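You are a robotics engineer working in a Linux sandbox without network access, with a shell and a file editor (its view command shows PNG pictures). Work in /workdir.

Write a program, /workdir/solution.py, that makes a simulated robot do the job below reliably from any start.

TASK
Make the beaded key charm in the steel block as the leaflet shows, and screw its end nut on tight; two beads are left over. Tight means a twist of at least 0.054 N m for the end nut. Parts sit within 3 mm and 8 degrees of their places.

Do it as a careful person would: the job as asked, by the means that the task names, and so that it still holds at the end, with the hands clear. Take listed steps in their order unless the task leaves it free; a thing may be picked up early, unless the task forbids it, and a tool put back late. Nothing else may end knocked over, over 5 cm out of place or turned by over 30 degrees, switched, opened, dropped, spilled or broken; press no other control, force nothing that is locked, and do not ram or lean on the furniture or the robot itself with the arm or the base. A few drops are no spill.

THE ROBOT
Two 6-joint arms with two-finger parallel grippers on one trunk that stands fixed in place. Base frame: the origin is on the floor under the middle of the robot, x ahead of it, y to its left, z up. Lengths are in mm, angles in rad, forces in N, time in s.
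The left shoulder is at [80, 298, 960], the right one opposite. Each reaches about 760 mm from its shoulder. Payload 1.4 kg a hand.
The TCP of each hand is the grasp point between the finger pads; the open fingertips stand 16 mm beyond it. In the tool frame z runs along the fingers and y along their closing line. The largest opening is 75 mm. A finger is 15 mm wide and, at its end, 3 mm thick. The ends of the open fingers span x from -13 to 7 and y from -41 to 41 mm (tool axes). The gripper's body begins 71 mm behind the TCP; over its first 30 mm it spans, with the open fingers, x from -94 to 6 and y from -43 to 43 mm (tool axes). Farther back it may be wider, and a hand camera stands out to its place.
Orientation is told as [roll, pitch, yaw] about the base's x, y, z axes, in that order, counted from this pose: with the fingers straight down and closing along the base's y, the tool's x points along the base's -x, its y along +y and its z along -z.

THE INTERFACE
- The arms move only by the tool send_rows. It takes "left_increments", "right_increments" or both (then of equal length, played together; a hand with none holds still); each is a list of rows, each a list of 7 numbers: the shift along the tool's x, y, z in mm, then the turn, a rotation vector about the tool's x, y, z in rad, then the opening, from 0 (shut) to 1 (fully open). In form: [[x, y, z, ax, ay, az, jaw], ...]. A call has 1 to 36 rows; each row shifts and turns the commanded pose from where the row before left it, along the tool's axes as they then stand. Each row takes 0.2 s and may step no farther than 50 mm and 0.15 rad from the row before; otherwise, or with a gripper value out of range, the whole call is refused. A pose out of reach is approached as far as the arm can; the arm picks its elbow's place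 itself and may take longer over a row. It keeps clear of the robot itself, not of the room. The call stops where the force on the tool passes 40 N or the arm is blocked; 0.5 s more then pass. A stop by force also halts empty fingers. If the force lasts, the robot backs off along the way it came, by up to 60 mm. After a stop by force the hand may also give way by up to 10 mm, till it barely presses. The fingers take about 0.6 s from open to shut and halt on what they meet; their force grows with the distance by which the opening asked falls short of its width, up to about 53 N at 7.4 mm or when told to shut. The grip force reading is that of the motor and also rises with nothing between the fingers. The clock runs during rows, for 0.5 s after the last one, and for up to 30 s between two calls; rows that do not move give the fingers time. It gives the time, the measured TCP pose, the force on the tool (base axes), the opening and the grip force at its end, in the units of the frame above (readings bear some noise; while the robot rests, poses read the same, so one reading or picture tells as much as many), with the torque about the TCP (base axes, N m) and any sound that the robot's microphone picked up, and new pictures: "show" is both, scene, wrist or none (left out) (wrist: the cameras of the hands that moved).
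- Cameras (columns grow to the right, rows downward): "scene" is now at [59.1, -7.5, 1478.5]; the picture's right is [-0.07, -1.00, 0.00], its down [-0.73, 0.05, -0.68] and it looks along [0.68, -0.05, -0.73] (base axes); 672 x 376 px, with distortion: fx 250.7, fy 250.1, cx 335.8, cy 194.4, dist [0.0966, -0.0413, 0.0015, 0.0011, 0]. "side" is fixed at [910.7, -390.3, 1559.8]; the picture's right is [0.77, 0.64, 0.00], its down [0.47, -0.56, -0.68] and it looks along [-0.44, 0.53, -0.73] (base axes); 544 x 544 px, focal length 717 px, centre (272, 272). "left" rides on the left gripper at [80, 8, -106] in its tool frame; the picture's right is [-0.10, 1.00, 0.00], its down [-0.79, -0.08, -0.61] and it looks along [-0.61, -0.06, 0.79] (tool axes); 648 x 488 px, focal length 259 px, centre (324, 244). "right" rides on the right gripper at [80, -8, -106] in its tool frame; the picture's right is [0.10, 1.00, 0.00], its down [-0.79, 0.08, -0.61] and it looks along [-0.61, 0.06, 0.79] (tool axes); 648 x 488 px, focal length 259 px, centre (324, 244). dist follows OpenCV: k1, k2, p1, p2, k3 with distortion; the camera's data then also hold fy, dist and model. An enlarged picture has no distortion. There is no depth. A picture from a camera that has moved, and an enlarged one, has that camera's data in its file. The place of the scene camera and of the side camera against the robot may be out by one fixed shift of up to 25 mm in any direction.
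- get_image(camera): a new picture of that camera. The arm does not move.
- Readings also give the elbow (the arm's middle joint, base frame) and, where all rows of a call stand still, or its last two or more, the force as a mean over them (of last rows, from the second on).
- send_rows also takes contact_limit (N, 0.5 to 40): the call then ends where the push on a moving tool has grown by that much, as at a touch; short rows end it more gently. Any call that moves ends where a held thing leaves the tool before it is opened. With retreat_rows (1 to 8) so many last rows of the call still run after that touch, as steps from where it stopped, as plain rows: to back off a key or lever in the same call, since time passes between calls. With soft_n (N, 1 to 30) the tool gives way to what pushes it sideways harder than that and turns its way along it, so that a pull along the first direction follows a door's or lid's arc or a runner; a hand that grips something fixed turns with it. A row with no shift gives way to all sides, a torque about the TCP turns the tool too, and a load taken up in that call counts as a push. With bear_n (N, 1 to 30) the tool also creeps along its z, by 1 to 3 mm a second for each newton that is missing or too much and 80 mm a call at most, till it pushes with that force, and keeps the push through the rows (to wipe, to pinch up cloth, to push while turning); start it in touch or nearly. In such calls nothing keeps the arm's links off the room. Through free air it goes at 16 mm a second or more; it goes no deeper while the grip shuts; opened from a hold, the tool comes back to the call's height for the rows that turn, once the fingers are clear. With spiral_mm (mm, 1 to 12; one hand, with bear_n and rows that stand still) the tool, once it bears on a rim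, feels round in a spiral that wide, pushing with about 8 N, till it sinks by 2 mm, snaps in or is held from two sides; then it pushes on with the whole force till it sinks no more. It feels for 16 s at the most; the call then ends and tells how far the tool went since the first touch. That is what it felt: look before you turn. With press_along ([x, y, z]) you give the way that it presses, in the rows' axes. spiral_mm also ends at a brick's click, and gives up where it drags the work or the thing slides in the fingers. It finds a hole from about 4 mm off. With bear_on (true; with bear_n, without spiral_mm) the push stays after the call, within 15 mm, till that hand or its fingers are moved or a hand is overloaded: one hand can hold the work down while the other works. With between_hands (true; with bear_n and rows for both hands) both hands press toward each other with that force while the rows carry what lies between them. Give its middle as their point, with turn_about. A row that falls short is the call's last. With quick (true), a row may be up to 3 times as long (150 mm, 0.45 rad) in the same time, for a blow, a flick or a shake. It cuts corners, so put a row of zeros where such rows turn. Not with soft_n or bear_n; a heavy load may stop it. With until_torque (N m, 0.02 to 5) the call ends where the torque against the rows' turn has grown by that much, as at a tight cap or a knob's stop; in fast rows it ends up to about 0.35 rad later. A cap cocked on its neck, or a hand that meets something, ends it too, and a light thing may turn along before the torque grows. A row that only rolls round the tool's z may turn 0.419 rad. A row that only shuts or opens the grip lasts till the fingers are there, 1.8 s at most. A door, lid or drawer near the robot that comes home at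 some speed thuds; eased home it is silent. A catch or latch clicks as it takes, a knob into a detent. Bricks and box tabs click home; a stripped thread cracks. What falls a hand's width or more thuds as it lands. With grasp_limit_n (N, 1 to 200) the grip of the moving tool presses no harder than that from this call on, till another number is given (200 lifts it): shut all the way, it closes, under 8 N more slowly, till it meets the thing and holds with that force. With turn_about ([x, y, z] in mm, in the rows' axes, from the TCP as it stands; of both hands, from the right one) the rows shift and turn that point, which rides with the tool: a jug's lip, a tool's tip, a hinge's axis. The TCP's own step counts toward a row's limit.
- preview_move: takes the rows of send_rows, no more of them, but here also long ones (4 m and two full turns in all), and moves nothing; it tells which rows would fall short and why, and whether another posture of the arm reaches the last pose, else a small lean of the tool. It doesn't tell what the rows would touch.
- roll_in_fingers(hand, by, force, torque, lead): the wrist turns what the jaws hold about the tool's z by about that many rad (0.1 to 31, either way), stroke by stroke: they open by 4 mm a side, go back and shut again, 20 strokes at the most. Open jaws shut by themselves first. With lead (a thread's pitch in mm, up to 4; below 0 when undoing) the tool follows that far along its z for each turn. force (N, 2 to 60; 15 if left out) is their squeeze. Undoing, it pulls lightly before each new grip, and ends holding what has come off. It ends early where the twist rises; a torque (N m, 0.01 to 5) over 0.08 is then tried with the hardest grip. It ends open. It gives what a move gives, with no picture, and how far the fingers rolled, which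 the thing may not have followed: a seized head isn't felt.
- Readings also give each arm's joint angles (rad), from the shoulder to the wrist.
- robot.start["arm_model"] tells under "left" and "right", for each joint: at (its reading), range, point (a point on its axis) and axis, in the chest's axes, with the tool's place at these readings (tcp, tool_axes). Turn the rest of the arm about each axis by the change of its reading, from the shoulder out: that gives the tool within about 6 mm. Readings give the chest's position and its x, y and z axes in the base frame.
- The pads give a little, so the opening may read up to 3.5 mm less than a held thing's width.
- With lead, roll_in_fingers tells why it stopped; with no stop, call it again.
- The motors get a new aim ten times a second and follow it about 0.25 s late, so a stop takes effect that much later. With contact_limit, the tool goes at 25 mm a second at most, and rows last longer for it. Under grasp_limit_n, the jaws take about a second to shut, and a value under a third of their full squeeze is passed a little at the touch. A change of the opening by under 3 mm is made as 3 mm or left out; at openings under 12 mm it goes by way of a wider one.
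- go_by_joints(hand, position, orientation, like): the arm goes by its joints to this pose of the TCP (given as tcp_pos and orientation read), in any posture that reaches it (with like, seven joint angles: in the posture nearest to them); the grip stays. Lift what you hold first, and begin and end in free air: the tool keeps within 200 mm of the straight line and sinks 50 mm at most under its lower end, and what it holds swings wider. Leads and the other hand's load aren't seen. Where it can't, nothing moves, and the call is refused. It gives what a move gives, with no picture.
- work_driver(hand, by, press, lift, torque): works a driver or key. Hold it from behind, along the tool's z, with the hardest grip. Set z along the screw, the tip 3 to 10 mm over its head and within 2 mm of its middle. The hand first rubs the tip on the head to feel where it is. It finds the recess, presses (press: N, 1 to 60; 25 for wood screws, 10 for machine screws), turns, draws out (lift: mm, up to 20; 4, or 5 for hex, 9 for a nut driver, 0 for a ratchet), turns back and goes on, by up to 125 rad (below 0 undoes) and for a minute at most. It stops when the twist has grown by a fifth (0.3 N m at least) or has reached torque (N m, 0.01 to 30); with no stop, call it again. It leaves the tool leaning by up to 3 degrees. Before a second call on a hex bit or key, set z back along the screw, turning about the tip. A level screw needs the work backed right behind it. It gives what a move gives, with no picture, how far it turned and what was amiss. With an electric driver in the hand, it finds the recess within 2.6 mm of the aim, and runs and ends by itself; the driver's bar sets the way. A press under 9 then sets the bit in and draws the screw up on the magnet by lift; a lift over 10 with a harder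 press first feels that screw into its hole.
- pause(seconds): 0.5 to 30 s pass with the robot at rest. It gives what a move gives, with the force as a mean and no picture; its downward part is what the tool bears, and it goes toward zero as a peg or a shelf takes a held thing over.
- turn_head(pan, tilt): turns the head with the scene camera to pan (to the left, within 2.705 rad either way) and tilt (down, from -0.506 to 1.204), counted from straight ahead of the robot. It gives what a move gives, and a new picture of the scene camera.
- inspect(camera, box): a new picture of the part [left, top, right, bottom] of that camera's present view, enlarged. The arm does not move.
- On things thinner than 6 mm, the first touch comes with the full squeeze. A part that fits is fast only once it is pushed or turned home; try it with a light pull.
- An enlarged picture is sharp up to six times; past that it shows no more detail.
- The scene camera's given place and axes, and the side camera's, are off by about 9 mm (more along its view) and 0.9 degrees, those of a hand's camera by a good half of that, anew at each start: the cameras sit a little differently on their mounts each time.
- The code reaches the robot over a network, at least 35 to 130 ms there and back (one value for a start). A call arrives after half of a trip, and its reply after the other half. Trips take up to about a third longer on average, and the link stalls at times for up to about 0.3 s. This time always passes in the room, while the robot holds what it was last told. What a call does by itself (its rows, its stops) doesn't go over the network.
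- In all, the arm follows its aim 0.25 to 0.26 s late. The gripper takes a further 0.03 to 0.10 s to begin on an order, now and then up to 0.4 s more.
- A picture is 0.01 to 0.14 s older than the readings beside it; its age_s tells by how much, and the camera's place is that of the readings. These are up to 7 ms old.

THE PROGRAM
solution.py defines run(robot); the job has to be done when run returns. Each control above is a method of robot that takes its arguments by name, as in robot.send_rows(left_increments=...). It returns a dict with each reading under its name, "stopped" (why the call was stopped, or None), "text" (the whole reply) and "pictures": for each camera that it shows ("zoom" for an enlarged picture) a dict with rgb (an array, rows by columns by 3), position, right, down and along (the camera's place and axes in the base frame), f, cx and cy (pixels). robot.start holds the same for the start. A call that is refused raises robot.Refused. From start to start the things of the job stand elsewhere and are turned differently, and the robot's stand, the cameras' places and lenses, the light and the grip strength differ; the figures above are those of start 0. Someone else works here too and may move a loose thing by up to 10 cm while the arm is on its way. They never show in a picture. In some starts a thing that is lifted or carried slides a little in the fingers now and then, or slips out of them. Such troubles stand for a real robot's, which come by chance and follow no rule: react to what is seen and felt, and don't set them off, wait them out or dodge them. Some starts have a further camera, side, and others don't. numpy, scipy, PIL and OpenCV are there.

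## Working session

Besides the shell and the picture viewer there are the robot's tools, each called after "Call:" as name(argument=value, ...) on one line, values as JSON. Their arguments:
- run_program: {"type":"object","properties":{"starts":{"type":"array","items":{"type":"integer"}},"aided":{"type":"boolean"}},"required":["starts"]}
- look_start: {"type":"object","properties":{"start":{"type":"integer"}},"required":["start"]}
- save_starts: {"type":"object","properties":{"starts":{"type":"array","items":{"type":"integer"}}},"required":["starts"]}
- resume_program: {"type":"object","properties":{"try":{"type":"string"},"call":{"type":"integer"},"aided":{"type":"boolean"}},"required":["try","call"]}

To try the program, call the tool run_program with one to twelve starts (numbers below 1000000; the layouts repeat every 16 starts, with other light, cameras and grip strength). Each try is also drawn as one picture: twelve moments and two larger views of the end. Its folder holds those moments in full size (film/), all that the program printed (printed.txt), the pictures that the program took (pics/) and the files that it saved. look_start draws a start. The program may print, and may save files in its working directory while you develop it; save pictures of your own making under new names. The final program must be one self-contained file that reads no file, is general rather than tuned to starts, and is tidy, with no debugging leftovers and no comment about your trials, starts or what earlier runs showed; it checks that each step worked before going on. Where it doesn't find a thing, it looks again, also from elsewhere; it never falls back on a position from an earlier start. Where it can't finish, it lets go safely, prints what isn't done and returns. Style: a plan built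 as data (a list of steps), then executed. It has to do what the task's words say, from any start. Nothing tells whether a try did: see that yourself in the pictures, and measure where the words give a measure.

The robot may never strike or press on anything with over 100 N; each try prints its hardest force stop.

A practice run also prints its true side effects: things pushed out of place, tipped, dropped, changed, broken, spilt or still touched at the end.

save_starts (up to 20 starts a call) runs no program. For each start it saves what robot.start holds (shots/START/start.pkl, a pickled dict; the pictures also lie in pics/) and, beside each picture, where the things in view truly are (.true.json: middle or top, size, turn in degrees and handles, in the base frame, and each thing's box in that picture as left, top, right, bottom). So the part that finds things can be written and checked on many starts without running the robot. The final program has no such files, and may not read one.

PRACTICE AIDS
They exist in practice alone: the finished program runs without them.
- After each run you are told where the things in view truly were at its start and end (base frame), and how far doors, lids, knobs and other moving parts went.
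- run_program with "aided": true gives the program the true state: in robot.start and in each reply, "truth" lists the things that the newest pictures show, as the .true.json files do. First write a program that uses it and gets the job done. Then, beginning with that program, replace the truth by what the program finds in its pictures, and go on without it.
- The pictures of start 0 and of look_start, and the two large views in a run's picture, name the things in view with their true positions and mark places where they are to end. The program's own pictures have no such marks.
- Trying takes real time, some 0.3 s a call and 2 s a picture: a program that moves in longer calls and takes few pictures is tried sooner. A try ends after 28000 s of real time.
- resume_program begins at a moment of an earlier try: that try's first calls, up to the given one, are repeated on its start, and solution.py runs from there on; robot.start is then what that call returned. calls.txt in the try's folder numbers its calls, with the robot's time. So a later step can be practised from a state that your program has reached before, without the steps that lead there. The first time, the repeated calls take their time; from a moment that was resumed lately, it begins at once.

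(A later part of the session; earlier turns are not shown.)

```bash
cd /workdir; cat dev/wrap.py; cat tools/mk.sh; cat tools/lg.sh; tools/lg.sh 032_start89 100 130 220
```

```text
# ================================================================ development wrapper (never part of the final file)
import pickle as _pk, time as _tm, sys as _sys, traceback as _tb, os as _os, builtins as _bi
from PIL import Image as _Im
np.set_printoptions(precision=1, suppress=True, linewidth=200)
_S = dict(calls=0, t=0.0, n=0, truth={}, job=None, cpu=_tm.process_time())
_KINDS = {k.name: k for k in CHARM + LEFT_OVER}
_SHAPES = {n: v for n, v in list(globals().items()) if isinstance(v, Shape)}
def _log(*a):
    _bi.print('%4d %5.0f' % (_S['calls'], _S['t']), *a, file=open('log.txt', 'a'))
def print(*a):
    _log('PRINT', *a); _bi.print('[%d]' % _S['calls'], *a)
class _Robot:
    def __init__(s, r): s.r, s.start, s.Refused = r, r.start, r.Refused
    def __getattr__(s, name):
        def call(**kw):
            out = getattr(s.r, name)(**kw); _S['calls'] += 1; _S['t'] = out.get('time_s', _S['t'])
            if out.get('truth'): _S['truth'] = out['truth']
            for line in out.get('text', '').split('\n'):
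                if 'sound' in line.lower() or 'heard' in line.lower(): _log('SOUND', line[:200])
            if out.get('stopped'): _log('STOPPED', out['stopped'])
            if 'out of reach' in out.get('text', ''): _log('SHORT', [l for l in out['text'].split('\n') if 'out of reach' in l])
            return out
        return call
class _P(_pk.Pickler):
    def persistent_id(s, o):
        if isinstance(o, _Robot): return ('robot', 0)
        if isinstance(o, Kind): return ('kind', o.name)
        if isinstance(o, Shape):
            for n, v in _SHAPES.items():
                if v is o: return ('shape', n)
        if isinstance(o, type) and o.__name__ in globals() and globals()[o.__name__] is o: return ('class', o.__name__)
class _U(_pk.Unpickler):
    def persistent_load(s, i):
        return _S['robot'] if i[0] == 'robot' else _KINDS[i[1]] if i[0] == 'kind' else globals()[i[1]]
def _checkpoint(job, what):
    k = next((i for i, st in enumerate(PLAN) if st is _S['step']), -1)
    _P(open('cp_%d.pkl' % _S['calls'], 'wb')).dump((k, _S['calls'], job)); _log('CHECKPOINT', what)
def _draw(view, shape, pose, size, label):
    z = size / max(view.free.shape)
    im = cv2.resize(np.clip(view.rgb * (0.6 + 0.4 * view.free[..., None]), 0, 255).astype(np.uint8), None, fx=z, fy=z, interpolation=cv2.INTER_AREA)
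    e, uv, n = shape.edges(view, pose)
    for p, s in zip((uv + .5) * z - .5, e.sided): cv2.circle(im, tuple(np.round(p * 16).astype(int).tolist()), 6, (255, 0, 255) if s else (0, 255, 0), -1, cv2.LINE_AA, 4)
    cv2.putText(im, label, (2, 11), 0, .4, (255, 255, 0), 1, cv2.LINE_AA); return im
_observe = observe
def observe(views, shape, guesses, reach, *a, **k):
    seen = _observe(views, shape, guesses, reach, *a, **k); who = _sys._getframe(1).f_code.co_name
    if who not in ('identify', '<listcomp>', 'find_standing_bar'):
        _S['n'] += 1; _os.makedirs('obs', exist_ok=True); name = 'obs/%03d_%d_%s' % (_S['calls'], _S['n'], who)
        for i, v in enumerate(seen.views):
            _Im.fromarray(_draw(v, shape, seen.poses[i], 260, '%d %s q%.2f' % (_S['calls'], who, seen.quality[i]))).save(name + '_%d.jpg' % i, quality=90)
        _P(open(name + '.pkl', 'wb')).dump(([(cv2.imencode('.png', v.rgb.astype(np.uint8))[1], v.pose, v.f, v.centre, np.packbits(v.free > .5)) for v in views], shape if any(shape is v for v in _SHAPES.values()) else next((k for k in _KINDS.values() if k.shape is shape), shape), guesses, reach, a, k))
        _log('  obs', who, 'q', np.round(seen.quality * 100), 'shift', *(seen.poses.p - guesses.p[len(guesses) // 2]), 'z', seen.poses.z[0] * 100)
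    return seen
_colour = Arm.sees_colour
def _sees(arm, kind, seen):
    c = colour_at(seen.views[-1], seen.poses.p[-1], arm.grey); _log('  colour', kind.name, c * 100, 'misfit %.1f' % colour_misfit(kind, c)); return _colour(arm, kind, seen)
Arm.sees_colour = _sees
_command = Arm.command
_RNG = np.random.default_rng(int(_os.getcwd().split('start')[-1]) if 'start' in _os.getcwd() else 0); _DROPS = {}
_hphoto = Head.photo
def _hp(head, point, width):
    v = _hphoto(head, point, width); _os.makedirs('head', exist_ok=True)
    _P(open('head/%03d.pkl' % _S['calls'], 'wb')).dump((cv2.imencode('.png', v.rgb.astype(np.uint8))[1], v.pose, v.f, v.centre, width, _S['truth'])); return v
Head.photo = _hp
def _cmd(arm, path, *a, **k):
    f = _sys._getframe(1); names = []
    while f and len(names) < 3: names.append(f.f_code.co_name); f = f.f_back
    r = None; q0 = arm.q
    if arm.held and 'travel' in names and len(path) > 3 and _DROPS.get(arm.held.kind.name.replace('round ', '')[:3], 0) > 0:
        _DROPS[arm.held.kind.name.replace('round ', '')[:3]] -= 1; n = max(1, int(len(path) * min(_RNG.uniform(0, 1.3), 1)))
        _command(arm, path[:n], still=0); _log('INJECTED DROP at', arm.load.p, n, len(path))
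        arm.robot.send_rows(**{arm.side + '_increments': [[0] * 6 + [(arm.opening + 14) / 75]] * 4}); path = path[n - 1:]
    try:
        r = _command(arm, path, *a, **k); return r
    finally:
        _pk.dump((arm.side, names, q0, np.array(path), joints_for(arm.side, arm.sent), arm.q, bool(r and not r['stopped']), bool(arm.held), r and r[arm.side + '_joint angles']), open('moves.pkl', 'ab'))
        _log('   ', arm.side[0], '<'.join(n for n in names if n != 'move'), len(path), 'at', arm.tool.p, 'yl %.0f %.0f' % (np.degrees(heading(arm.tool.z - arm.tool.R[:, 0])), lean_of(arm.tool)), 'lag', arm.target.p - arm.tool.p, np.degrees(turn_of(arm.target.R @ arm.tool.R.T)),
             'o %.1f %.0f' % (arm.opening, arm.squeeze), *(['F', np.array(r[arm.side + '_force']), 'Mz %.2f' % arm.moment[2]] if r else []))
Arm.command = _cmd
def _truth(name, near):
    T = [t for t in _S['truth'] if t['name'] == name]
    if T:
        t = min(T, key=lambda t: norm(np.array(t['centre']) - near)); return 'TRUE %s tilt %s yaw %s' % (np.array(t['centre']) - near, t['tilt'], t['yaw'])
    return ''
def _after(cls, name, fn):
    old = getattr(cls, name)
    def new(*a, **k):
        out = old(*a, **k); fn(out, *a, **k); return out
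    setattr(cls, name, new)
_after(Job, 'examine', lambda out, job, arm, part, views: _log('  part', part.kind.name, part.pose.p, 'tilt %.0f' % degrees_between(part.pose.z, UP), _truth(part.kind.name, part.pose.at(48.5 * UP * (part.kind is BAR)))))
_after(Job, 'compare', lambda out, job, arm, target, reach, hidden=False: _log('  hold', arm.held.pose.p, arm.held.pose.z * 100, 'target', out - job.room.seat.p, 'load', arm.load.p - out, 'yaw %.1f' % np.degrees(heading(job.room.seat.R.T @ arm.load.R[:, 0])), 'apart %.0f' % degrees_between(out - arm.camera.p, out - arm.other.camera.p)))
_after(Job, 'survey', lambda out, job, thorough=False: _log('  survey', [(p.kind.name.replace('round ', '')[:5], *np.round(p.pose.p).astype(int).tolist(), int(degrees_between(p.pose.z, UP))) for p in job.room.parts], 'strays', np.array(job.room.strays)))
_after(Job, 'calibrate', lambda out, job: _log('  block', job.room.block.p, 'leaflet', job.room.leaflet and job.room.leaflet.p, *[np.degrees(a.calibration.offsets) for a in job.arms]))
_after(Job, 'find_nut', lambda out, job, arm: _log('  nut', out[0] - job.room.place_of(NUT).p, 'to sink %.1f' % out[1]))
_after(Job, 'on_rod', lambda out, job, *a: _log('  on_rod', out))
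_tri = triangulate
def triangulate(*a):
    out = _tri(*a); _log('  heights', out[1]); return out
_thread = find_thread
def find_thread(view, tip, reach):
    out = _thread(view, tip, reach)
    if len(out) != 1: _log('  threads', len(out))
    if not out:
        _log('  NO THREAD'); _os.makedirs('obs', exist_ok=True); _S['n'] += 1
        _Im.fromarray(_draw(view.patch(tip, 50, 6), Shape([rod(-20, 0)]), Pose(tip), 260, '%d nothread' % _S['calls'])).save('obs/%03d_%d_nothread_0.jpg' % (_S['calls'], _S['n']))
    return out
_after(Job, 'take', lambda out, job, kind: _checkpoint(job, 'holding'))
_best = best_grip
def best_grip(*a):
    t = _tm.process_time(); g = _best(*a)
    if g is None: return _log('  NO GRIP')
    h = g.tool.inverse() @ g.part.pose
    _log('  grip', g.arm.side, g.part.kind.name, 'cost %.1f' % g.cost, 'yl %.0f %.0f' % (np.degrees(heading(g.tool.z - g.tool.R[:, 0])), lean_of(g.tool)), 'hold', h.p, h.z * 100, 'open %.0f' % g.opening, 'cpu %.1f' % (_tm.process_time() - t)); return g
for _st in PLAN: _st.action = getattr(Job, _st.action.__name__)
_carry, _run = carry_out, run
def carry_out(job, step):
    _S['step'] = step; _log('STEP', step.name, 'cpu %.0f' % (_tm.process_time() - _S['cpu'])); _checkpoint(job, step.name)
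    if _STOP is not None and step is PLAN[_STOP]: raise SystemExit
    return _carry(job, step)
def run(robot):
    _S['robot'] = robot = _Robot(robot)
    try:
        if _RESUME is None: return _run(robot)
        k, _S['calls'], job = _U(open(_RESUME, 'rb')).load()
        if _SCRIPT: return globals()[_SCRIPT](job)
        job.robot = robot; print('left', [s.name for s in execute(job, PLAN[k:])])
    except SystemExit: pass
    except Exception:
        _log(_tb.format_exc()); _bi.print('CRASH', _tb.format_exc()[-600:])
    finally: _log('END cpu %.0f' % (_tm.process_time() - _S['cpu']))
_after(Job, 'find_slide', lambda out, job, arm: _log('  slide', out, _truth(BAR.name, arm.load.at(48.5 * UP))))
#!/bin/bash
# [DROPS="dict(cha=2,end=1)"] mk.sh [stop step index|None] [checkpoint path] [script file defining script(job)]
cd /workdir; { cat src/*.py dev/wrap.py; echo "_STOP=${1:-None}"; echo "_DROPS=${DROPS:-dict()}"; if [ -n "$2" ]; then echo "_RESUME='/workdir/$2'"; else echo "_RESUME=None"; fi; if [ -n "$3" ]; then cat $3; echo "_SCRIPT='script'"; else echo "_SCRIPT=None"; fi; } > solution.py; python -c "exec(open('/workdir/solution.py').read())"
#!/bin/bash
# lg.sh dir from to [width]
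awk -v a=$2 -v b=$3 '$1>=a && $1<=b' /workdir/runs/$1/log.txt | tr -s ' ' | sed 's/\[ /[/g; s/ \]/]/g; s/\. / /g; s/\.\]/]/g; s/<carry_out//; s/ F \[.*Mz/ Mz/' | cut -c1-${4:-150}
 100 141 r shift<release 1 at [481.5 -14 854.7] yl 61 46 lag [-0.6 -0.9 -1] [-0.2 0 0] o 30.5 0 Mz -0.03
 101 141 obs in_place q [52] shift [-1.1 -1.9 1.5] z [-0.3 -1.7 100]
 101 141 colour brass spacer bead [17.9 -45.7 -57.3] misfit 1.0
 101 141 STEP thread the round birch bead cpu 19
 101 141 CHECKPOINT thread the round birch bead
 102 145 l travel<study<pick_up 14 at [317.2 239.3 858.3] yl -10 22 lag [0.1 -0.5 -0.3] [0.1 -0.1 0] o 75.0 0 Mz 0.07
 103 145 obs examine q [72] shift [-2.7 1.9 3.3] z [0.1 0.2 100]
 103 145 colour round birch bead [18 -27.9 -41.8] misfit 0.8
 103 145 part round birch bead [374.6 243.5 749.5] tilt 0 TRUE [11.4 -3.5 -0.5] tilt 180 yaw -91.0
 103 145 obs study q [71] shift [-2.6 0.5 2.8] z [0 -0.1 -100]
 103 145 grip left round birch bead cost 1.3 yl 35 45 hold [1.1 0 11.1] [70.7 0 70.7] open 34 cpu 0.2
 104 149 l travel<pick_up<take 14 at [378.8 213.7 829.7] yl 70 23 lag [-1.6 -1.4 -0.4] [-0.2 0 -0.1] o 33.6 0 Mz 0.07
 105 149 obs examine q [72] shift [-2.9 -1.8 3.3] z [0.5 0.9 -100]
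 105 149 colour round birch bead [18.4 -27.6 -51] misfit 1.1
 105 149 part round birch bead [372.7 244.4 749.6] tilt 180 TRUE [13.3 -4.4 -0.6] tilt 180 yaw -91.0
 105 149 grip left round birch bead cost 1.5 yl 31 45 hold [1.1 0 11.1] [70.7 0 70.7] open 34 cpu 0.2
 106 151 l travel<pick_up<take 8 at [366.7 241 823.1] yl 31 45 lag [-0.1 -0.2 0.1] [-0.1 0.1 -0.1] o 33.6 0 Mz 0.08
 107 151 obs examine q [71 71] shift [-0.9 -2.7 3] [-2.4 -1.7 3.2] z [0.4 0.4 -100]
 107 151 colour round birch bead [16.4 -27.4 -50.2] misfit 1.0
 107 151 part round birch bead [373.1 244 750.7] tilt 180 TRUE [12.9 -4 -1.7] tilt 180 yaw -91.0
 107 151 grip left round birch bead cost 1.3 yl 30 45 hold [0 0 10] [70.7 0 70.7] open 34 cpu 0.2
 108 153 l travel<pick_up<take 3 at [366.7 239.9 783.4] yl 29 45 lag [0.3 0.6 0.3] [0.1 -0.3 0.3] o 33.6 0 Mz 0.13
 109 154 l settle<pick_up 1 at [365.9 240.8 773.4] yl 30 45 lag [1 -0.3 0.3] [0.1 -0.2 -0] o 33.6 0 Mz 0.07
 110 155 l creep<pick_up 1 at [367.9 240.6 767.3] yl 30 45 lag [-1 -0.1 0.4] [-0.1 0.2 -0.1] o 33.6 0 Mz 0.07
 111 155 l creep<pick_up 1 at [366.2 241.4 760.9] yl 30 45 lag [0.8 -0.8 0.8] [-0.1 -0.1 -0] o 33.6 0 Mz 0.11
 112 156 l creep<pick_up 1 at [365.7 240.4 760.4] yl 30 45 lag [1.3 0.1 -1.8] [-0.5 0.2 0.1] o 33.3 0 Mz -0.16
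 113 157 l creep<pick_up 1 at [366.2 241.3 760.1] yl 30 46 lag [0.7 -0.8 -4.2] [-0.8 0.3 0.1] o 33.3 0 Mz -0.10
 114 158 l creep<pick_up 1 at [366.2 241.2 759.9] yl 30 46 lag [0.7 -0.7 -6.4] [-0.8 0.4 0] o 33.3 0 Mz -0.17
 115 159 l creep<pick_up 1 at [366.2 241.1 759.6] yl 30 46 lag [0.7 -0.6 -8.3] [-0.8 0.4 0] o 33.0 0 Mz -0.21
 116 160 STOPPED stopped in row 1 (left hand): the force on the tool passed its limit at 40 N (the readings are from after the stop); the commanded pose is now the measured one
 116 160 l close<pick_up<take 0 at [369.1 238.3 761] yl 29 46 lag [0 0 0] [0 0 0] o 20.7 0
 116 160 PRINT thread the round birch bead: the left arm did not get there: stopped in row 1 (left hand): the force on the tool passed its limit at 40 N (the readings are from after the stop); the commanded pose is now t
 117 161 l open<release<back_off 0 at [369.4 238.1 760.9] yl 29 46 lag [-0.3 0.2 0] [0.2 0 0] o 36.7 0 Mz 0.04
 118 162 l shift<release 1 at [340.6 222.9 801.2] yl 29 46 lag [0.2 -0.3 1.1] [0.3 -0.2 -0.1] o 36.7 0 Mz -0.03
 119 166 l park<park<survey 14 at [235.4 440.1 997.6] yl 0 -0 lag [-0.4 -0.1 2.4] [-0 -0.3 0] o 36.7 0 Mz 0.01
 120 171 r park<park<survey 19 at [234.5 -437.3 998.5] yl -0 -0 lag [0.5 -2.7 1.5] [-0.1 -0 0.3] o 30.5 0 Mz 0.00
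 127 171 survey [('birch', 378, 238, 749, 0), ('teal ', 449, -118, 754, 0), ('white', 418, 158, 752, 0), ('red b', 558, 291, 748, 0), ('walnu', 463, 275, 756, 0), ('brass', 517, 201, 751, 0), ('end n', 560, -83, 748, 90)
 127 171 STEP thread the round birch bead cpu 23
 127 171 CHECKPOINT thread the round birch bead
 128 178 l travel<study<pick_up 10 at [320.9 235.5 855.8] yl -10 22 lag [-0.4 -0.5 2] [0.3 -0.2 -0.1] o 36.7 0 Mz 0.05
 129 178 obs examine q [69] shift [-3.2 0.3 2.8] z [0.7 0.2 100]
 129 178 colour round birch bead [16.7 -27.2 -48.4] misfit 1.0
 129 178 part round birch bead [376.8 238.1 749.4] tilt 0 TRUE [12.2 -2.1 -0.4] tilt 180 yaw -89.0
 129 178 obs study q [68] shift [-2.3 0.4 2.5] z [-0.5 -0.2 -100]
 129 178 grip left round birch bead cost 1.3 yl -84 45 hold [1.1 -0 11.1] [70.7 -0 70.7] open 34 cpu 0.2
 130 181 l travel<pick_up<take 9 at [355.9 247.5 830.7] yl -60 15 lag [0.6 -0.6 1.7] [0.1 -0.3 0.1] o 33.9 0 Mz 0.02
```

```bash
cd /workdir; tools/lg.sh 032_start82 135 160 260; echo; tools/lg.sh 032_start87 92 125 220
```

```text
 135 171 l creep<push_bead 1 at [561.6 28.2 842.6] yl -66 47 lag [0.1 -0.9 -3.3] [0 0 0] o 19.7 14 Mz 0.04
 136 172 l creep<push_bead 1 at [560.5 26.8 826.6] yl -66 47 lag [1.2 0 -2.3] [0 -0.1 0.1] o 19.7 14 Mz -0.07
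 137 172 l creep<push_bead 1 at [560.3 28 823.8] yl -66 47 lag [1.4 -1.3 -2.1] [-0.1 -0.3 0] o 19.7 14 Mz -0.01
 138 174 l open<release<thread 0 at [560.5 28.3 824] yl -66 47 lag [1.2 -1.6 -2.3] [-0.1 -0.3 0] o 35.7 0 Mz -0.01
 139 175 l shift<release 1 at [549.3 58.3 865.8] yl -66 47 lag [-0.3 -1.1 -3.4] [0.2 0.1 -0.2] o 35.7 0 Mz 0.01
 140 175 obs in_place q [55] shift [-1 3.2 2.5] z [1 -1.5 100]
 140 175 colour round birch bead [16.6 -26.7 -39.6] misfit 0.7
 140 175 STEP thread the teal faceted bead cpu 20
 140 175 CHECKPOINT thread the teal faceted bead
 140 175 grip right teal faceted bead cost 5.8 yl -24 49 hold [1.1 0 11] [0 -0 -100] open 36 cpu 1.6
 141 180 r travel<pick_up<take 13 at [445.1 -122.6 829.3] yl 10 23 lag [-0.9 0.8 -0.3] [0.1 0.2 -0] o 36.5 0 Mz 0.02
 142 180 obs examine q [68] shift [-0.8 1.5 2.7] z [-69.7 30.4 64.9]
 142 180 colour teal faceted bead [-74.2 6.3 -79.2] misfit 0.8
 142 180 part teal faceted bead [463 -129.1 750.9] tilt 50 TRUE [-3 -3.9 -0.9] tilt 49 yaw 18.0
 142 180 grip right teal faceted bead cost 6.1 yl -24 42 hold [2 0 12.2] [13.1 -0 -99.1] open 36 cpu 0.2
 143 182 r travel<pick_up<take 7 at [457 -126.5 825.7] yl -24 42 lag [-0.2 0.2 0.6] [-0.1 0 0.1] o 36.5 0 Mz 0.04
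 144 182 obs examine q [67 73] shift [-2.2 -0.4 2.3] [-2.7 1.2 1.5] z [-69.6 30.2 65.1]
 144 182 colour teal faceted bead [-59.4 6.4 -65.3] misfit 1.1
 144 182 part teal faceted bead [462.6 -128.6 750.8] tilt 49 TRUE [-2.6 -4.4 -0.8] tilt 49 yaw 18.0
 144 182 grip right teal faceted bead cost 5.9 yl -23 42 hold [2 0 12.2] [13.1 -0 -99.1] open 36 cpu 0.2
 145 184 r travel<pick_up<take 2 at [455.8 -127.1 786.9] yl -24 42 lag [0.7 1.1 0.3] [0.1 0 0.2] o 36.5 0 Mz -0.05
 146 185 r settle<pick_up 1 at [456.6 -127.1 776] yl -24 42 lag [-0.2 1.1 1.3] [0.1 -0.1 0.1] o 36.5 0 Mz -0.03
 147 186 r creep<pick_up 1 at [456.2 -126.5 770.3] yl -24 42 lag [0.3 0.5 0.9] [0.2 -0.2 0.1] o 36.5 0 Mz -0.01
 148 186 r creep<pick_up 1 at [456.3 -125.9 764.1] yl -24 42 lag [0.2 -0.1 1.1] [0.2 -0.2 0.1] o 36.5 0 Mz 0.02
 149 187 r creep<pick_up 1 at [457.5 -126.6 762.4] yl -24 42 lag [-1 0.6 -0.1] [0.1 -0.1 0.2] o 36.5 0 Mz -0.07
 150 188 r creep<pick_up 1 at [457.5 -125.4 761.9] yl -23 42 lag [-1 -0.6 -0.7] [-0.2 0.2 -0.1] o 36.5 0 Mz 0.00
 151 190 r close<pick_up<take 0 at [456.6 -125.4 761] yl -23 42 lag [-0.1 -0.6 0.2] [-0.1 0.2 -0.2] o 22.3 15 Mz 0.02
 152 191 r pick_up<take 2 at [458 -124.9 809.5] yl -23 42 lag [-1.5 -1.1 -3.3] [-0.2 0.2 -0.3] o 22.3 15 Mz 0.03
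 153 193 SHORT ['right hand out of reach, approached as far as the arm can: row 7 (row 7: the arm would meet the other arm; short by 10.0 mm and 0.087 rad)']
 153 193 r travel<put_down<take 9 at [449.9 -63.2 784.2] yl -8 14 lag [0 0 0] [0 0 0] o 22.3 15
 153 193 PRINT thread the teal faceted bead: the right arm did not get there: it fell short
 154 197 r park<park<survey 13 at [453.7 -439.5 880.2] yl 0 -0 lag [-0.2 -0.5 -0.2] [0 -0.1 -0.2] o 22.3 15 Mz -0.03
 155 201 l park<park<survey 18 at [234.9 439.7 1000] yl 0 0 lag [0.1 0.3 0] [0 0.3 -0.3] o 35.7 0 Mz 0.00

 92 132 l creep<push_bead 1 at [515.5 -19 898.2] yl -64 47 lag [-3.2 3.1 -7.9] [0.7 1.1 0.1] o 15.1 14 Mz -0.06
 93 133 l insert<thread 1 at [510.8 -13.9 904.2] yl -64 45 lag [2.1 -1.3 3.7] [-0.4 -0.8 -0.1] o 15.1 14 Mz 0.01
 95 133 obs find_held q [52 53] shift [-0.3 1.1 0.2] [-2.6 -3.7 -2.5] z [5 2.6 99.8]
 95 133 obs find_target q [54] shift [1.5 -2.8 -1] z [1.2 0.9 100]
 95 133 obs find_target q [61] shift [0.3 -2.3 1.4] z [1.6 0.5 100]
 95 133 heights [883.2 881.7]
 95 133 hold [3 0 13.7] [-70.7 0.3 -70.7] target [3.2 3 114.4] load [-1.2 2.5 9.9] yaw -70.9 apart 143
 96 134 l creep<push_bead 1 at [511.5 -15.1 904.7] yl -63 45 lag [0.4 -1.1 -0.3] [-0.2 -0.6 -0.1] o 15.1 14 Mz -0.05
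 97 135 l creep<push_bead 1 at [512.4 -16.1 901.8] yl -63 46 lag [-0.6 -0.2 -0.8] [0.1 -0.1 -0.2] o 15.1 14 Mz 0.01
 98 136 l creep<push_bead 1 at [512.7 -16.5 898.9] yl -63 46 lag [-1 0.1 -1.5] [0.2 0.2 -0.1] o 15.1 14 Mz 0.00
 99 136 l creep<push_bead 1 at [515.1 -17.8 898.5] yl -63 47 lag [-3.5 1.3 -4.6] [0.7 1 -0.1] o 15.1 14 Mz 0.02
 100 137 l creep<push_bead 1 at [516.4 -19.7 898.5] yl -64 47 lag [-4.9 3.2 -8.1] [1.1 1.7 -0] o 15.1 14 Mz 0.02
 101 138 l insert<thread 1 at [511.5 -14.9 905.6] yl -63 45 lag [0.5 -1.2 2.6] [-0.2 -0.2 -0.2] o 15.1 14 Mz -0.01
 103 138 obs find_held q [54 52] shift [-0.4 1.2 0.3] [-2.4 -3.1 -2.2] z [3 2.4 99.9]
 103 138 obs find_target q [56] shift [1.5 -2.8 -1] z [1.1 0.8 100]
 103 138 obs find_target q [62] shift [0.3 -1.8 1.2] z [1.6 0.3 100]
 103 138 heights [882.9 881.4]
 103 138 hold [3.1 0 13.6] [-70.7 0.3 -70.8] target [2.8 3.1 114.1] load [0.1 1.6 11.7] yaw -71.0 apart 142
 104 139 l creep<push_bead 1 at [511.1 -16.5 903.4] yl -63 46 lag [0.5 0.3 1.3] [0.1 0 0.1] o 15.1 14 Mz -0.01
 105 140 l creep<push_bead 1 at [512.9 -14.4 903] yl -63 46 lag [-1.4 -1.9 -1.8] [0.1 0.1 -0.1] o 15.1 14 Mz 0.06
 106 141 l creep<push_bead 1 at [511.8 -16.8 899] yl -63 46 lag [-0.4 0.4 -1.3] [0.1 0.1 0.1] o 15.1 14 Mz -0.03
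 107 142 l creep<push_bead 1 at [513.5 -17.9 898.4] yl -63 46 lag [-2.2 1.4 -4.1] [0.2 0.7 0.1] o 15.1 14 Mz -0.09
 108 142 l creep<push_bead 1 at [514.7 -18.6 898.8] yl -63 47 lag [-3.5 2 -8.1] [0.6 1.1 0.1] o 15.1 14 Mz -0.01
 109 144 l insert<thread 1 at [511.8 -15.4 907.5] yl -63 46 lag [-0.1 -0.7 0.4] [-0.1 -0.1 -0] o 15.1 14 Mz -0.02
 109 144 PRINT thread the brass spacer bead: the brass spacer bead does not go in its place
 110 145 l shift<back_off 1 at [511.4 -15.2 930] yl -63 46 lag [0.3 -0.9 2.9] [-0.1 -0.1 -0] o 15.1 14 Mz -0.02
 111 149 r park<park<survey 17 at [235.6 -439 1000.7] yl -0 0 lag [-0.6 -1 -0.7] [0.2 0.1 0] o 18.6 0 Mz 0.04
 112 153 l park<park<survey 16 at [400.8 439.5 881.3] yl -0 0 lag [0.8 0.5 -1.3] [0.1 0.2 0.1] o 14.8 13 Mz 0.03
 119 153 survey [('birch', 490, 122, 755, 0), ('teal ', 436, -118, 748, 0), ('white', 472, 74, 750, 27), ('red b', 576, 269, 748, 0), ('walnu', 486, 202, 756, 0), ('brass', 445, -291, 745, 0), ('end n', 493, -263, 755, 6
 119 153 STEP thread the brass spacer bead cpu 24
 119 153 CHECKPOINT thread the brass spacer bead
 119 153 CHECKPOINT holding
 120 162 l travel<bring<insert 16 at [505.3 -22.4 918.8] yl -32 45 lag [-0.1 -0.2 -4] [0.1 0.2 0] o 14.8 13 Mz -0.03
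 121 167 r travel<bring<insert 19 at [517.8 -99.4 922.9] yl 100 67 lag [-2.6 -0 -3] [0.2 0.6 0.1] o 18.6 0 Mz -0.01
 123 167 obs find_held q [59 46] shift [-0.4 0.5 0.1] [-1.6 -2.2 -2.4] z [-0.3 -0.2 100]
 123 167 obs find_target q [58] shift [0.7 -0.6 -0.1] z [0.1 0.3 100]
 123 167 obs find_target q [40] shift [0.9 0.6 0.5] z [1.5 0.2 100]
 123 167 heights [882.1 882]
 123 167 hold [3.8 0.2 12.7] [-70.9 -0.1 -70.5] target [1.5 1.4 114.1] load [-2.3 -0.4 25.1] yaw -40.1 apart 131
 124 168 l settle<line_up 1 at [505.9 -22.9 907.2] yl -33 45 lag [2.1 1.3 0.5] [-0.2 -0.2 0.2] o 14.8 13 Mz -0.12
 125 169 l settle<line_up 1 at [507.8 -22.1 907.7] yl -32 45 lag [0.2 0.5 0] [0 -0.1 0] o 14.8 13 Mz -0.06
```

```bash
cd /workdir; ls runs/032_start89/pics | sed -n 1,200p | tr '\n' ' ' | cut -c1-1500; cat tools/pic.py; python tools/pic.py 3 500 032_start89:103,105,107; sed -n 110,120p runs/032_start89/calls.txt | cut -c1-400
```

```text
000_left.json 000_left.png 000_right.json 000_right.png 000_scene.json 000_scene.png 000_side.json 000_side.png 003_scene.json 003_scene.png 004_zoom.json 004_zoom.png 005_zoom.json 005_zoom.png 006_zoom.json 006_zoom.png 007_zoom.json 007_zoom.png 008_zoom.json 008_zoom.png 009_zoom.json 009_zoom.png 010_zoom.json 010_zoom.png 011_left.json 011_left.png 012_left.json 012_left.png 014_left.json 014_left.png 015_left.json 015_left.png 017_left.json 017_left.png 018_left.json 018_left.png 021_right.json 021_right.png 023_right.json 023_right.png 024_right.json 024_right.png 026_right.json 026_right.png 027_right.json 027_right.png 029_right.json 029_right.png 032_zoom.json 032_zoom.png 034_zoom.json 034_zoom.png 035_zoom.json 035_zoom.png 036_zoom.json 036_zoom.png 037_zoom.json 037_zoom.png 038_zoom.json 038_zoom.png 039_zoom.json 039_zoom.png 042_zoom.json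 042_zoom.png 044_zoom.json 044_zoom.png 056_zoom.json 056_zoom.png 060_zoom.json 060_zoom.png 061_zoom.json 061_zoom.png 065_zoom.json 065_zoom.png 066_zoom.json 066_zoom.png 079_zoom.json 079_zoom.png 081_zoom.json 081_zoom.png 084_zoom.json 084_zoom.png 096_zoom.json 096_zoom.png 097_zoom.json 097_zoom.png 101_zoom.json 101_zoom.png 102_zoom.json 102_zoom.png 110_zoom.json 110_zoom.png 111_zoom.json 111_zoom.png 120_zoom.json 120_zoom.png 122_zoom.json 122_zoom.png 125_zoom.json 125_zoom.png 127_zoom.json 127_zoom.png 143_zoom.json 143_zoom.png 144_zoom.json 144_zoom.png 145_zoom.json 145_zoom.png 146_zoom.json 146_zoom.p
import sys,glob,cv2,numpy as np
# pic.py cols width RUN:call,call  -> view/a.png (pictures that inspect calls gave)
cols,w=int(sys.argv[1]),int(sys.argv[2]); ims=[]
for a in sys.argv[3:]:
    run,calls=a.split(':'); ins=[int(l.split()[0]) for l in open(f'/workdir/runs/{run}/calls.txt') if 'inspect' in l]
    files=sorted(glob.glob(f'/workdir/runs/{run}/pics/*_zoom.png'),key=lambda f:int(f.split('/')[-1].split('_')[0]))
    for c in map(int,calls.split(',')):
        im=cv2.imread(files[ins.index(c)]); im=cv2.resize(im,(w,w*3//4),interpolation=cv2.INTER_AREA); cv2.putText(im,f'{run[-7:]} {c}',(3,14),0,.5,(0,255,255),1); ims.append(im)
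while len(ims)%cols: ims.append(0*ims[0])
cv2.imwrite('/workdir/view/a.png',np.vstack([np.hstack(ims[i:i+cols]) for i in range(0,len(ims),cols)]))
110 154.6 s send_rows
111 155.4 s send_rows
112 156.3 s send_rows
113 157.0 s send_rows
114 157.8 s send_rows
115 158.6 s send_rows
116 160.0 s send_rows
117 161.0 s send_rows
118 162.2 s send_rows
119 165.8 s send_rows
120 170.6 s send_rows
```

View /workdir/view/a.png

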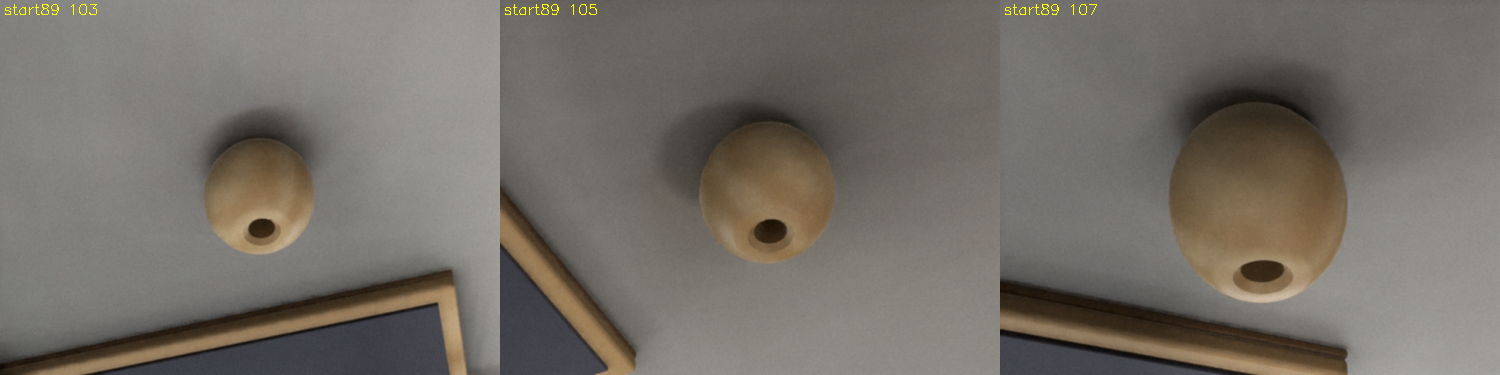

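```bash
cd /workdir; tools/lg.sh 032_start83 296 312 200; echo; tools/lg.sh 032_start84 250 261 200; echo; tools/lg.sh 032_start86 214 232 260
```

```text
 296 334 l open<release<thread 0 at [465.9 -18.6 873.5] yl -69 51 lag [0.5 0.3 -0.3] [0 0 0.2] o 31.1 0 Mz -0.01
 297 336 l shift<release 1 at [453 13.5 911.3] yl -69 51 lag [0.6 1 0] [-0.2 -0.2 0] o 31.1 0 Mz 0.01
 298 336 obs in_place q [59] shift [0.9 2.5 1.5] z [0.2 0.1 100]
 298 336 colour walnut barrel bead [31.7 -25.9 -87.2] misfit 1.3
 298 336 STEP thread the brass spacer bead cpu 29
 298 336 CHECKPOINT thread the brass spacer bead
 298 336 grip left brass spacer bead cost 2.5 yl -104 45 hold [3.9 0 13.9] [-70.7 -0 -70.7] open 29 cpu 0.2
 299 338 l travel<pick_up<take 7 at [454.7 184.8 829.1] yl -70 23 lag [0.8 0.1 0.8] [0.1 -0.1 0.2] o 28.3 0 Mz -0.02
 300 338 obs examine q [77] shift [1.4 1.7 2.7] z [-0.1 -0.2 100]
 300 338 colour brass spacer bead [21 -58.2 -45.4] misfit 0.8
 300 338 part brass spacer bead [476.7 162.1 751.4] tilt 0 TRUE [-9.7 -5.1 -0.4] tilt 0 yaw -163.0
 300 338 grip left brass spacer bead cost 2.6 yl -106 45 hold [3.9 0 13.9] [-70.7 -0 -70.7] open 29 cpu 0.1
 301 341 l travel<pick_up<take 8 at [479 170.3 828.3] yl -106 45 lag [-0.3 -1.4 0.7] [0.1 0.1 0.3] o 28.3 0 Mz -0.01
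 302 341 obs examine q [76 71] shift [-0.8 2 2.3] [-2.1 2.7 2.2] z [0.6 0 100]
 302 341 colour brass spacer bead [20.9 -56 -37.1] misfit 0.6
 302 341 part brass spacer bead [474.4 164.1 753] tilt 0 TRUE [-7.4 -7.1 -2] tilt 0 yaw -163.0
 302 341 grip left brass spacer bead cost 2.3 yl -104 45 hold [3.2 0 13.2] [-70.7 -0 -70.7] open 29 cpu 0.1
 303 342 l travel<pick_up<take 2 at [477.6 170.8 791.6] yl -104 45 lag [-1.5 0.2 -1] [-0.2 0.1 0.3] o 28.3 0 Mz 0.01
 304 343 l settle<pick_up 1 at [476.1 172.2 780.2] yl -104 45 lag [-0 -1.2 0.3] [0 -0 -0.1] o 28.3 0 Mz -0.02
 305 344 l creep<pick_up 1 at [475.3 170.1 773.6] yl -104 45 lag [0.7 0.9 1] [-0 -0.3 0.1] o 28.3 0 Mz -0.04
 306 344 l creep<pick_up 1 at [476 170.1 768.3] yl -104 45 lag [0 0.9 0.3] [0 -0.1 0.1] o 28.3 0 Mz -0.02
 307 345 l creep<pick_up 1 at [476.5 170.9 765.8] yl -104 45 lag [-0.5 0.1 -0.9] [0 0.2 0] o 28.3 0 Mz -0.01
 308 346 l creep<pick_up 1 at [476.5 171 764.9] yl -104 45 lag [-0.5 -0 -1.2] [0 0.2 0] o 28.0 0 Mz 0.01
 309 348 l close<pick_up<take 0 at [475.6 170.1 764.5] yl -103 45 lag [0.4 0.9 -0.8] [0.2 -0.3 -0.4] o 0.0 30 Mz 0.04
 310 349 l open<pick_up<take 0 at [476.5 170.3 764.9] yl -104 45 lag [-0.5 0.7 -1.2] [0.3 -0.1 -0.1] o 29.0 0 Mz 0.02
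 311 351 l pick_up<take 1 at [476.8 171.8 807.5] yl -104 45 lag [-0.8 -0.8 2.1] [0 -0 -0.1] o 29.0 0 Mz 0.03
 311 351 PRINT thread the brass spacer bead: the fingers missed the brass spacer bead
 312 355 l park<park<survey 18 at [234.7 441.4 1001] yl 0 -0 lag [0.3 -1.4 -1] [-0.2 -0.1 -0.2] o 29.0 0 Mz -0.01

 250 292 l travel<pick_up<take 3 at [416.3 254.2 792.1] yl -87 45 lag [0 -0 -1.2] [-0 0 0.2] o 28.2 0 Mz 0.00
 251 293 l settle<pick_up 1 at [415.1 254.4 780.3] yl -87 45 lag [1.3 -0.2 0.6] [0 -0.1 0.1] o 28.2 0 Mz 0.02
 252 293 l creep<pick_up 1 at [415.5 254.3 774.3] yl -87 45 lag [0.9 -0.1 0.5] [0 -0.2 0.1] o 28.2 0 Mz -0.03
 253 294 l creep<pick_up 1 at [416.9 254 769.1] yl -87 45 lag [-0.5 0.2 -0.3] [0 0 0.1] o 28.2 0 Mz -0.06
 254 295 l creep<pick_up 1 at [415.9 254.7 764.6] yl -87 45 lag [0.4 -0.5 -0.1] [0 -0.1 0.1] o 28.2 0 Mz 0.01
 255 297 l close<pick_up<take 0 at [415.5 254.6 763.7] yl -87 45 lag [0.8 -0.4 0.9] [0 -0 -0.1] o 15.0 10 Mz -0.02
 256 298 l pick_up<take 2 at [417.8 254.6 810.2] yl -87 45 lag [-1.5 -0.3 -0.4] [-0 0.1 -0.1] o 15.0 10 Mz 0.05
 256 298 CHECKPOINT holding
 257 301 l travel<bring<insert 13 at [467.2 29.3 915.3] yl -68 45 lag [-1.1 -0.4 0.1] [0.2 0.3 -0.1] o 15.0 10 Mz -0.02
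 258 302 r travel<bring<insert 1 at [472.8 -66.5 940.1] yl 100 53 lag [-0.1 1.4 1.2] [-0.1 -0.2 0.4] o 35.4 0 Mz -0.05
 260 302 obs find_held q [55 30] shift [0 0.2 0.7] [3.6 -0.7 0.5] z [-1.2 0.3 100]
 260 302 obs find_target q [48] shift [0 0.2 -0.2] z [0.9 -1 100]
 260 302 obs find_target q [53] shift [-0 -0.5 0.8] z [0.1 -0.1 100]
 260 302 heights [885.1 878.1]
 260 302 PRINT thread the walnut barrel bead: the hands do not agree on the place for the walnut barrel bead
 261 307 r park<park<survey 18 at [234.4 -438.5 1001.2] yl -0 0 lag [0.6 -1.5 -1.2] [0 0.2 0.2] o 35.4 0 Mz 0.02

 214 265 l creep<push_bead 1 at [522.8 21 871.9] yl -68 46 lag [-0.1 -0.6 -0.1] [0.1 0.1 0.1] o 23.8 13 Mz 0.00
 215 266 l creep<push_bead 1 at [521.9 20.9 855.4] yl -68 45 lag [0.7 -0.9 2.7] [-0.3 -0.5 -0.1] o 23.8 13 Mz -0.01
 216 267 l open<release<thread 0 at [522.8 21.2 855.5] yl -68 46 lag [-0.2 -1.2 2.6] [-0.1 -0.2 -0.1] o 39.8 0 Mz 0.02
 217 268 l shift<release 1 at [512 51.3 898.9] yl -68 46 lag [-0.8 -1.1 0.5] [-0.1 0.2 -0.4] o 39.8 0 Mz 0.06
 218 268 obs in_place q [65] shift [2.4 3.1 1.6] z [0.6 2.6 100]
 218 268 colour white disc bead [-1.3 2.2 8] misfit 0.7
 218 268 STEP thread the round red bead cpu 27
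 218 268 CHECKPOINT thread the round red bead
 219 271 l travel<study<pick_up 10 at [599.6 256.3 823.5] yl -10 30 lag [-1.1 -0.3 -2] [0.1 -0 -0.1] o 39.8 0 Mz -0.03
 220 271 obs examine q [4] shift [-5.3 8.8 -8.1] z [59.1 11.3 79.9]
 220 271 PRINT thread the round red bead: the round red bead is not where it was seen
 221 275 l park<park<survey 15 at [236.4 437.9 998.5] yl 0 0 lag [-1.4 2.1 1.5] [-0 0.3 -0.2] o 39.8 0 Mz 0.03
 222 279 r park<park<survey 16 at [236.3 -441.4 1001.1] yl 0 0 lag [-1.3 1.4 -1.1] [-0 0.2 -0.2] o 37.8 0 Mz 0.00
 229 279 survey [('red b', 624, 349, 748, 0), ('walnu', 428, 249, 757, 15), ('brass', 451, -240, 748, 53), ('end n', 557, -49, 748, 105), ('blue ', 507, 152, 755, 0), ('yello', 485, -164, 753, 0)] strays []
 229 279 STEP thread the round red bead cpu 30
 229 279 CHECKPOINT thread the round red bead
 230 286 l travel<study<pick_up 14 at [595.7 335.9 822.1] yl 10 30 lag [-1.3 0.7 -0.6] [-0.1 0.2 0.2] o 39.8 0 Mz -0.05
 231 286 obs examine q [71] shift [0.6 1.7 0.9] z [1.7 0 100]
 231 286 colour round red bead [81.7 2.7 -101.6] misfit 0.9
 231 286 part round red bead [625.6 350.6 748.1] tilt 0 TRUE [-16.6 3.4 -0.1] tilt 0 yaw -9.0
 231 286 obs study q [70] shift [-0.6 -0.1 0.5] z [-2.6 -0.4 -100]
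 231 286 grip left round red bead cost 2.3 yl 54 45 hold [2.1 0 12.1] [70.7 0 70.7] open 32 cpu 0.0
 232 288 l travel<pick_up<take 4 at [605.1 341.3 825.2] yl 10 23 lag [0.6 -1 -0.2] [-0.2 0.2 -0.3] o 33.9 0 Mz 0.05
```

```bash
cd /workdir; tools/lg.sh 032_start87 296 310 200; echo;  tools/lg.sh 032_start87 358 375 260
```

```text
 296 317 obs examine q [73 71] shift [-0.8 0.6 1] [-1.1 -0.9 1.3] z [-1.8 1.6 -100]
 296 317 colour round red bead [90.5 -0.3 -137.8] misfit 1.8
 296 317 part round red bead [576.9 270 748.4] tilt 180 TRUE [-1.9 -8 -0.4] tilt 0 yaw 96.0
 296 317 grip left round red bead cost 2.2 yl -6 45 hold [2.1 -0 12.1] [70.7 -0 70.7] open 32 cpu 0.1
 297 318 l travel<pick_up<take 2 at [568.3 271.1 785.9] yl -5 45 lag [1.5 -0.5 -1.5] [-0 -0.2 -0.3] o 30.8 0 Mz 0.04
 298 319 l settle<pick_up 1 at [568.2 271.2 773.8] yl -5 44 lag [1.6 -0.5 0.7] [-0.1 -0.7 -0.3] o 30.8 0 Mz 0.06
 299 320 l settle<pick_up 1 at [570.5 270.8 775.4] yl -5 45 lag [-0.6 -0.1 -1] [-0.1 0.2 -0.2] o 30.8 0 Mz 0.01
 300 320 l creep<pick_up 1 at [571.1 272.5 770.8] yl -5 46 lag [-1.2 -1.8 -2.4] [-0 0.6 -0.3] o 30.8 0 Mz 0.10
 301 321 l creep<pick_up 1 at [569.9 269.3 762.3] yl -6 45 lag [-0.1 1.4 0.1] [-0.1 -0.1 0.5] o 30.8 0 Mz 0.12
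 302 322 l creep<pick_up 1 at [570.3 270.3 760.7] yl -6 45 lag [-0.4 0.4 -2.2] [-0.1 0.2 0.1] o 30.8 0 Mz 0.02
 303 323 l creep<pick_up 1 at [569.5 269.2 757.8] yl -6 45 lag [0.3 1.5 -1.6] [-0.1 -0.1 0.1] o 30.8 0 Mz -0.01
 304 324 l close<pick_up<take 0 at [570.2 269.3 758] yl -6 45 lag [-0.4 1.4 -1.8] [0 0.3 0] o 17.6 10 Mz -0.01
 305 326 l pick_up<take 2 at [569.8 269.8 803.3] yl -5 45 lag [0 0.8 0.2] [-0 -0.1 -0.1] o 17.6 10 Mz 0.00
 305 326 CHECKPOINT holding
 306 329 l travel<bring<insert 13 at [508.4 -22.1 916.6] yl -64 45 lag [0.2 1.4 -0.9] [0.3 -0.1 0.2] o 17.6 10 Mz 0.03
 307 330 r travel<bring<insert 1 at [502 -124.9 948.8] yl 90 52 lag [0.5 0.2 -0.1] [0.1 -0.2 -0.1] o 37.8 0 Mz -0.06
 309 330 obs find_held q [33 42] shift [1.1 -2.7 -0.2] [-1.5 -2.6 -1.1] z [-17 44.2 88.1]
 309 330 obs find_target q [59] shift [0.6 -1.1 -0.6] z [0.5 -0 100]
 309 330 obs find_target q [63] shift [0.2 -2.2 1.1] z [1.5 0.5 100]
 309 330 heights [881.4 881.2]
 309 330 hold [0.9 -0.2 13] [-29.7 4.1 -95.4] target [2.8 -0.5 113.3] load [-2.3 -2.9 25.6] yaw 146.3 apart 137
 309 330 PRINT thread the round red bead: the left arm cannot reach there
 310 334 r park<park<survey 17 at [234.4 -439 1000.1] yl -0 0 lag [0.6 -1 -0.1] [0.2 0.2 0.3] o 37.8 0 Mz 0.07

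 358 386 l creep<push_bead 1 at [509.1 -22.1 867.6] yl -34 45 lag [0.4 -0.2 0.7] [-0.2 -0.2 0.1] o 18.1 12 Mz -0.04
 359 387 l open<release<thread 0 at [509.9 -21.5 868.1] yl -34 45 lag [-0.4 -0.8 0.2] [-0 -0.1 0.1] o 34.0 0 Mz 0.02
 360 388 l shift<release 1 at [484.2 -2.6 910.2] yl -33 45 lag [-0.6 -1.4 -0] [-0 -0.1 -0.2] o 34.0 0 Mz 0.00
 361 388 obs in_place q [48] shift [1.3 1 0.9] z [-0.8 0.3 100]
 361 388 colour round red bead [103.1 3.3 -116.8] misfit 1.1
 361 388 STEP thread the walnut barrel bead cpu 38
 361 388 CHECKPOINT thread the walnut barrel bead
 361 388 grip left walnut barrel bead cost 1.7 yl -89 45 hold [1.1 0 11.1] [-70.7 -0 -70.7] open 29 cpu 0.1
 362 391 l travel<pick_up<take 8 at [474.4 206.5 835.5] yl -60 15 lag [-1.9 -2.2 -0.3] [0 0 -0.2] o 28.1 0 Mz 0.03
 363 391 obs examine q [16] shift [8.8 15.2 -6.7] z [-0.2 -90.7 42.1]
 363 391 PRINT thread the walnut barrel bead: the walnut barrel bead is not where it was seen
 364 395 l park<park<survey 13 at [234.6 440 1000.4] yl -0 -0 lag [0.4 -0 -0.4] [-0.1 -0.1 0.2] o 28.1 0 Mz -0.01
 365 399 r park<park<survey 19 at [234.6 -438.2 1000.6] yl 0 -0 lag [0.4 -1.8 -0.6] [-0.1 -0.2 -0.1] o 37.8 0 Mz 0.04
 372 399 survey [('walnu', 483, 131, 756, 0), ('brass', 445, -291, 745, 0), ('end n', 493, -263, 755, 63), ('blue ', 529, 102, 755, 0), ('yello', 460, -209, 754, 0)] strays []
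 372 399 STEP thread the walnut barrel bead cpu 41
 372 399 CHECKPOINT thread the walnut barrel bead
 372 399 grip left walnut barrel bead cost 1.7 yl 57 45 hold [1.1 -0 11.1] [-70.7 0 -70.7] open 29 cpu 0.1
 373 408 l travel<pick_up<take 22 at [491.9 120.9 835] yl 80 15 lag [-0.4 0.1 0.3] [0.2 0.1 0.1] o 28.1 0 Mz -0.04
 374 408 obs examine q [71] shift [-1.3 -1.9 2.4] z [-0.7 -1.1 100]
 374 408 colour walnut barrel bead [28.1 -27.2 -106.1] misfit 1.3
 374 408 part walnut barrel bead [481.5 130.5 756.4] tilt 0 TRUE [1.5 -5.5 -0.4] tilt 0 yaw 78.0
 374 408 grip left walnut barrel bead cost 1.9 yl 53 45 hold [1.1 -0 11.1] [-70.7 0 -70.7] open 29 cpu 0.1
 375 410 l travel<pick_up<take 7 at [477.4 125 827.9] yl 53 45 lag [-0.2 -0.1 2] [-0.2 -0.2 -0.1] o 28.1 0 Mz 0.03
```

```bash
cd /workdir; tools/lg.sh 032_start83 312 335 200; cat runs/032_start83/printed.txt | tail -30 | cut -c1-300
```

```text
 312 355 l park<park<survey 18 at [234.7 441.4 1001] yl 0 -0 lag [0.3 -1.4 -1] [-0.2 -0.1 -0.2] o 29.0 0 Mz -0.01
 313 359 r park<park<survey 15 at [236.5 -439.1 998.6] yl 0 0 lag [-1.5 -0.9 1.4] [-0.3 0.1 0] o 35.7 0 Mz -0.01
 320 359 survey [('brass', 446, 114, 751, 0), ('end n', 476, -305, 749, 74), ('blue ', 486, 101, 755, 0), ('yello', 419, -210, 754, 0)] strays [[487.5 -159.3 754]]
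 320 359 STEP thread the brass spacer bead cpu 33
 320 359 CHECKPOINT thread the brass spacer bead
 320 359 grip left brass spacer bead cost 2.8 yl 52 45 hold [4.6 -0 14.6] [-70.7 0 -70.7] open 29 cpu 0.2
 321 366 l travel<pick_up<take 15 at [419 99.1 828.9] yl 10 22 lag [1.4 0.5 0.9] [-0.1 -0.2 0.1] o 29.0 0 Mz -0.01
 322 366 obs examine q [80] shift [-0.9 0.8 2.7] z [-0.6 -1 100]
 322 366 colour brass spacer bead [21.9 -59.1 -53.3] misfit 1.1
 322 366 part brass spacer bead [447.1 115.7 751.3] tilt 0 TRUE [-9.1 -6.7 -0.3] tilt 0 yaw -155.0
 322 366 grip left brass spacer bead cost 2.5 yl 52 45 hold [3.9 -0 13.9] [-70.7 0 -70.7] open 29 cpu 0.2
 323 369 l travel<pick_up<take 9 at [443.3 109.9 827.5] yl 52 45 lag [-0.5 0.3 1.4] [-0.1 0.1 -0.2] o 29.0 0 Mz -0.04
 324 369 obs examine q [79 77] shift [-2.2 -0.4 2.3] [-3.2 -2.2 1.8] z [-0.8 -1.3 100]
 324 369 colour brass spacer bead [22.6 -64.6 -56.1] misfit 1.3
 324 369 part brass spacer bead [445.5 115.4 751.4] tilt 0 TRUE [-7.5 -6.4 -0.4] tilt 0 yaw -155.0
 324 369 grip left brass spacer bead cost 2.6 yl 56 45 hold [3.9 -0 13.9] [-70.7 0 -70.7] open 29 cpu 0.2
 325 370 l travel<pick_up<take 2 at [442.4 109 791.2] yl 56 45 lag [-0.8 0.5 -1.3] [0.2 -0.2 0] o 29.0 0 Mz -0.01
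 326 371 l settle<pick_up 1 at [442.2 110.6 780.3] yl 57 45 lag [-0.6 -1.1 -0.3] [-0.3 -0 -0.1] o 29.0 0 Mz 0.01
 327 372 l creep<pick_up 1 at [441.1 109 773.5] yl 57 45 lag [0.5 0.5 0.4] [0.3 -0.3 -0.1] o 29.0 0 Mz -0.05
 328 373 l creep<pick_up 1 at [442.1 110.7 767.1] yl 56 45 lag [-0.5 -1.2 0.8] [-0.1 0.2 0] o 29.0 0 Mz 0.01
 329 373 l creep<pick_up 1 at [440.9 109.8 765.3] yl 56 45 lag [0.7 -0.3 -0.5] [-0.1 -0.1 0] o 29.0 0 Mz -0.01
 330 374 l creep<pick_up 1 at [442.7 109.4 764.4] yl 57 45 lag [-1.1 0.1 -0.9] [0.1 0.2 -0.1] o 29.0 0 Mz -0.05
 331 376 l close<pick_up<take 0 at [442.9 109.8 764.3] yl 56 45 lag [-1.2 -0.3 -0.8] [-0 0.3 -0] o 14.7 14 Mz 0.01
 332 377 l pick_up<take 2 at [442.2 110.4 809.2] yl 57 45 lag [-0.6 -0.9 -0.2] [0 0 -0.1] o 14.7 15 Mz 0.01
 332 377 CHECKPOINT holding
 333 383 l travel<bring<insert 22 at [466.6 -21.3 915] yl -63 45 lag [0.9 -0.2 1] [-0.1 -0.3 -0.4] o 14.7 15 Mz 0.06
 334 387 r travel<bring<insert 17 at [456.5 -103.4 925.2] yl 90 60 lag [0.5 0.6 -0.6] [-0.1 -0.2 -0.1] o 35.7 0 Mz 0.01
[311] thread the brass spacer bead: the fingers missed the brass spacer bead
[531] The charm is made and its nut is tight.
```

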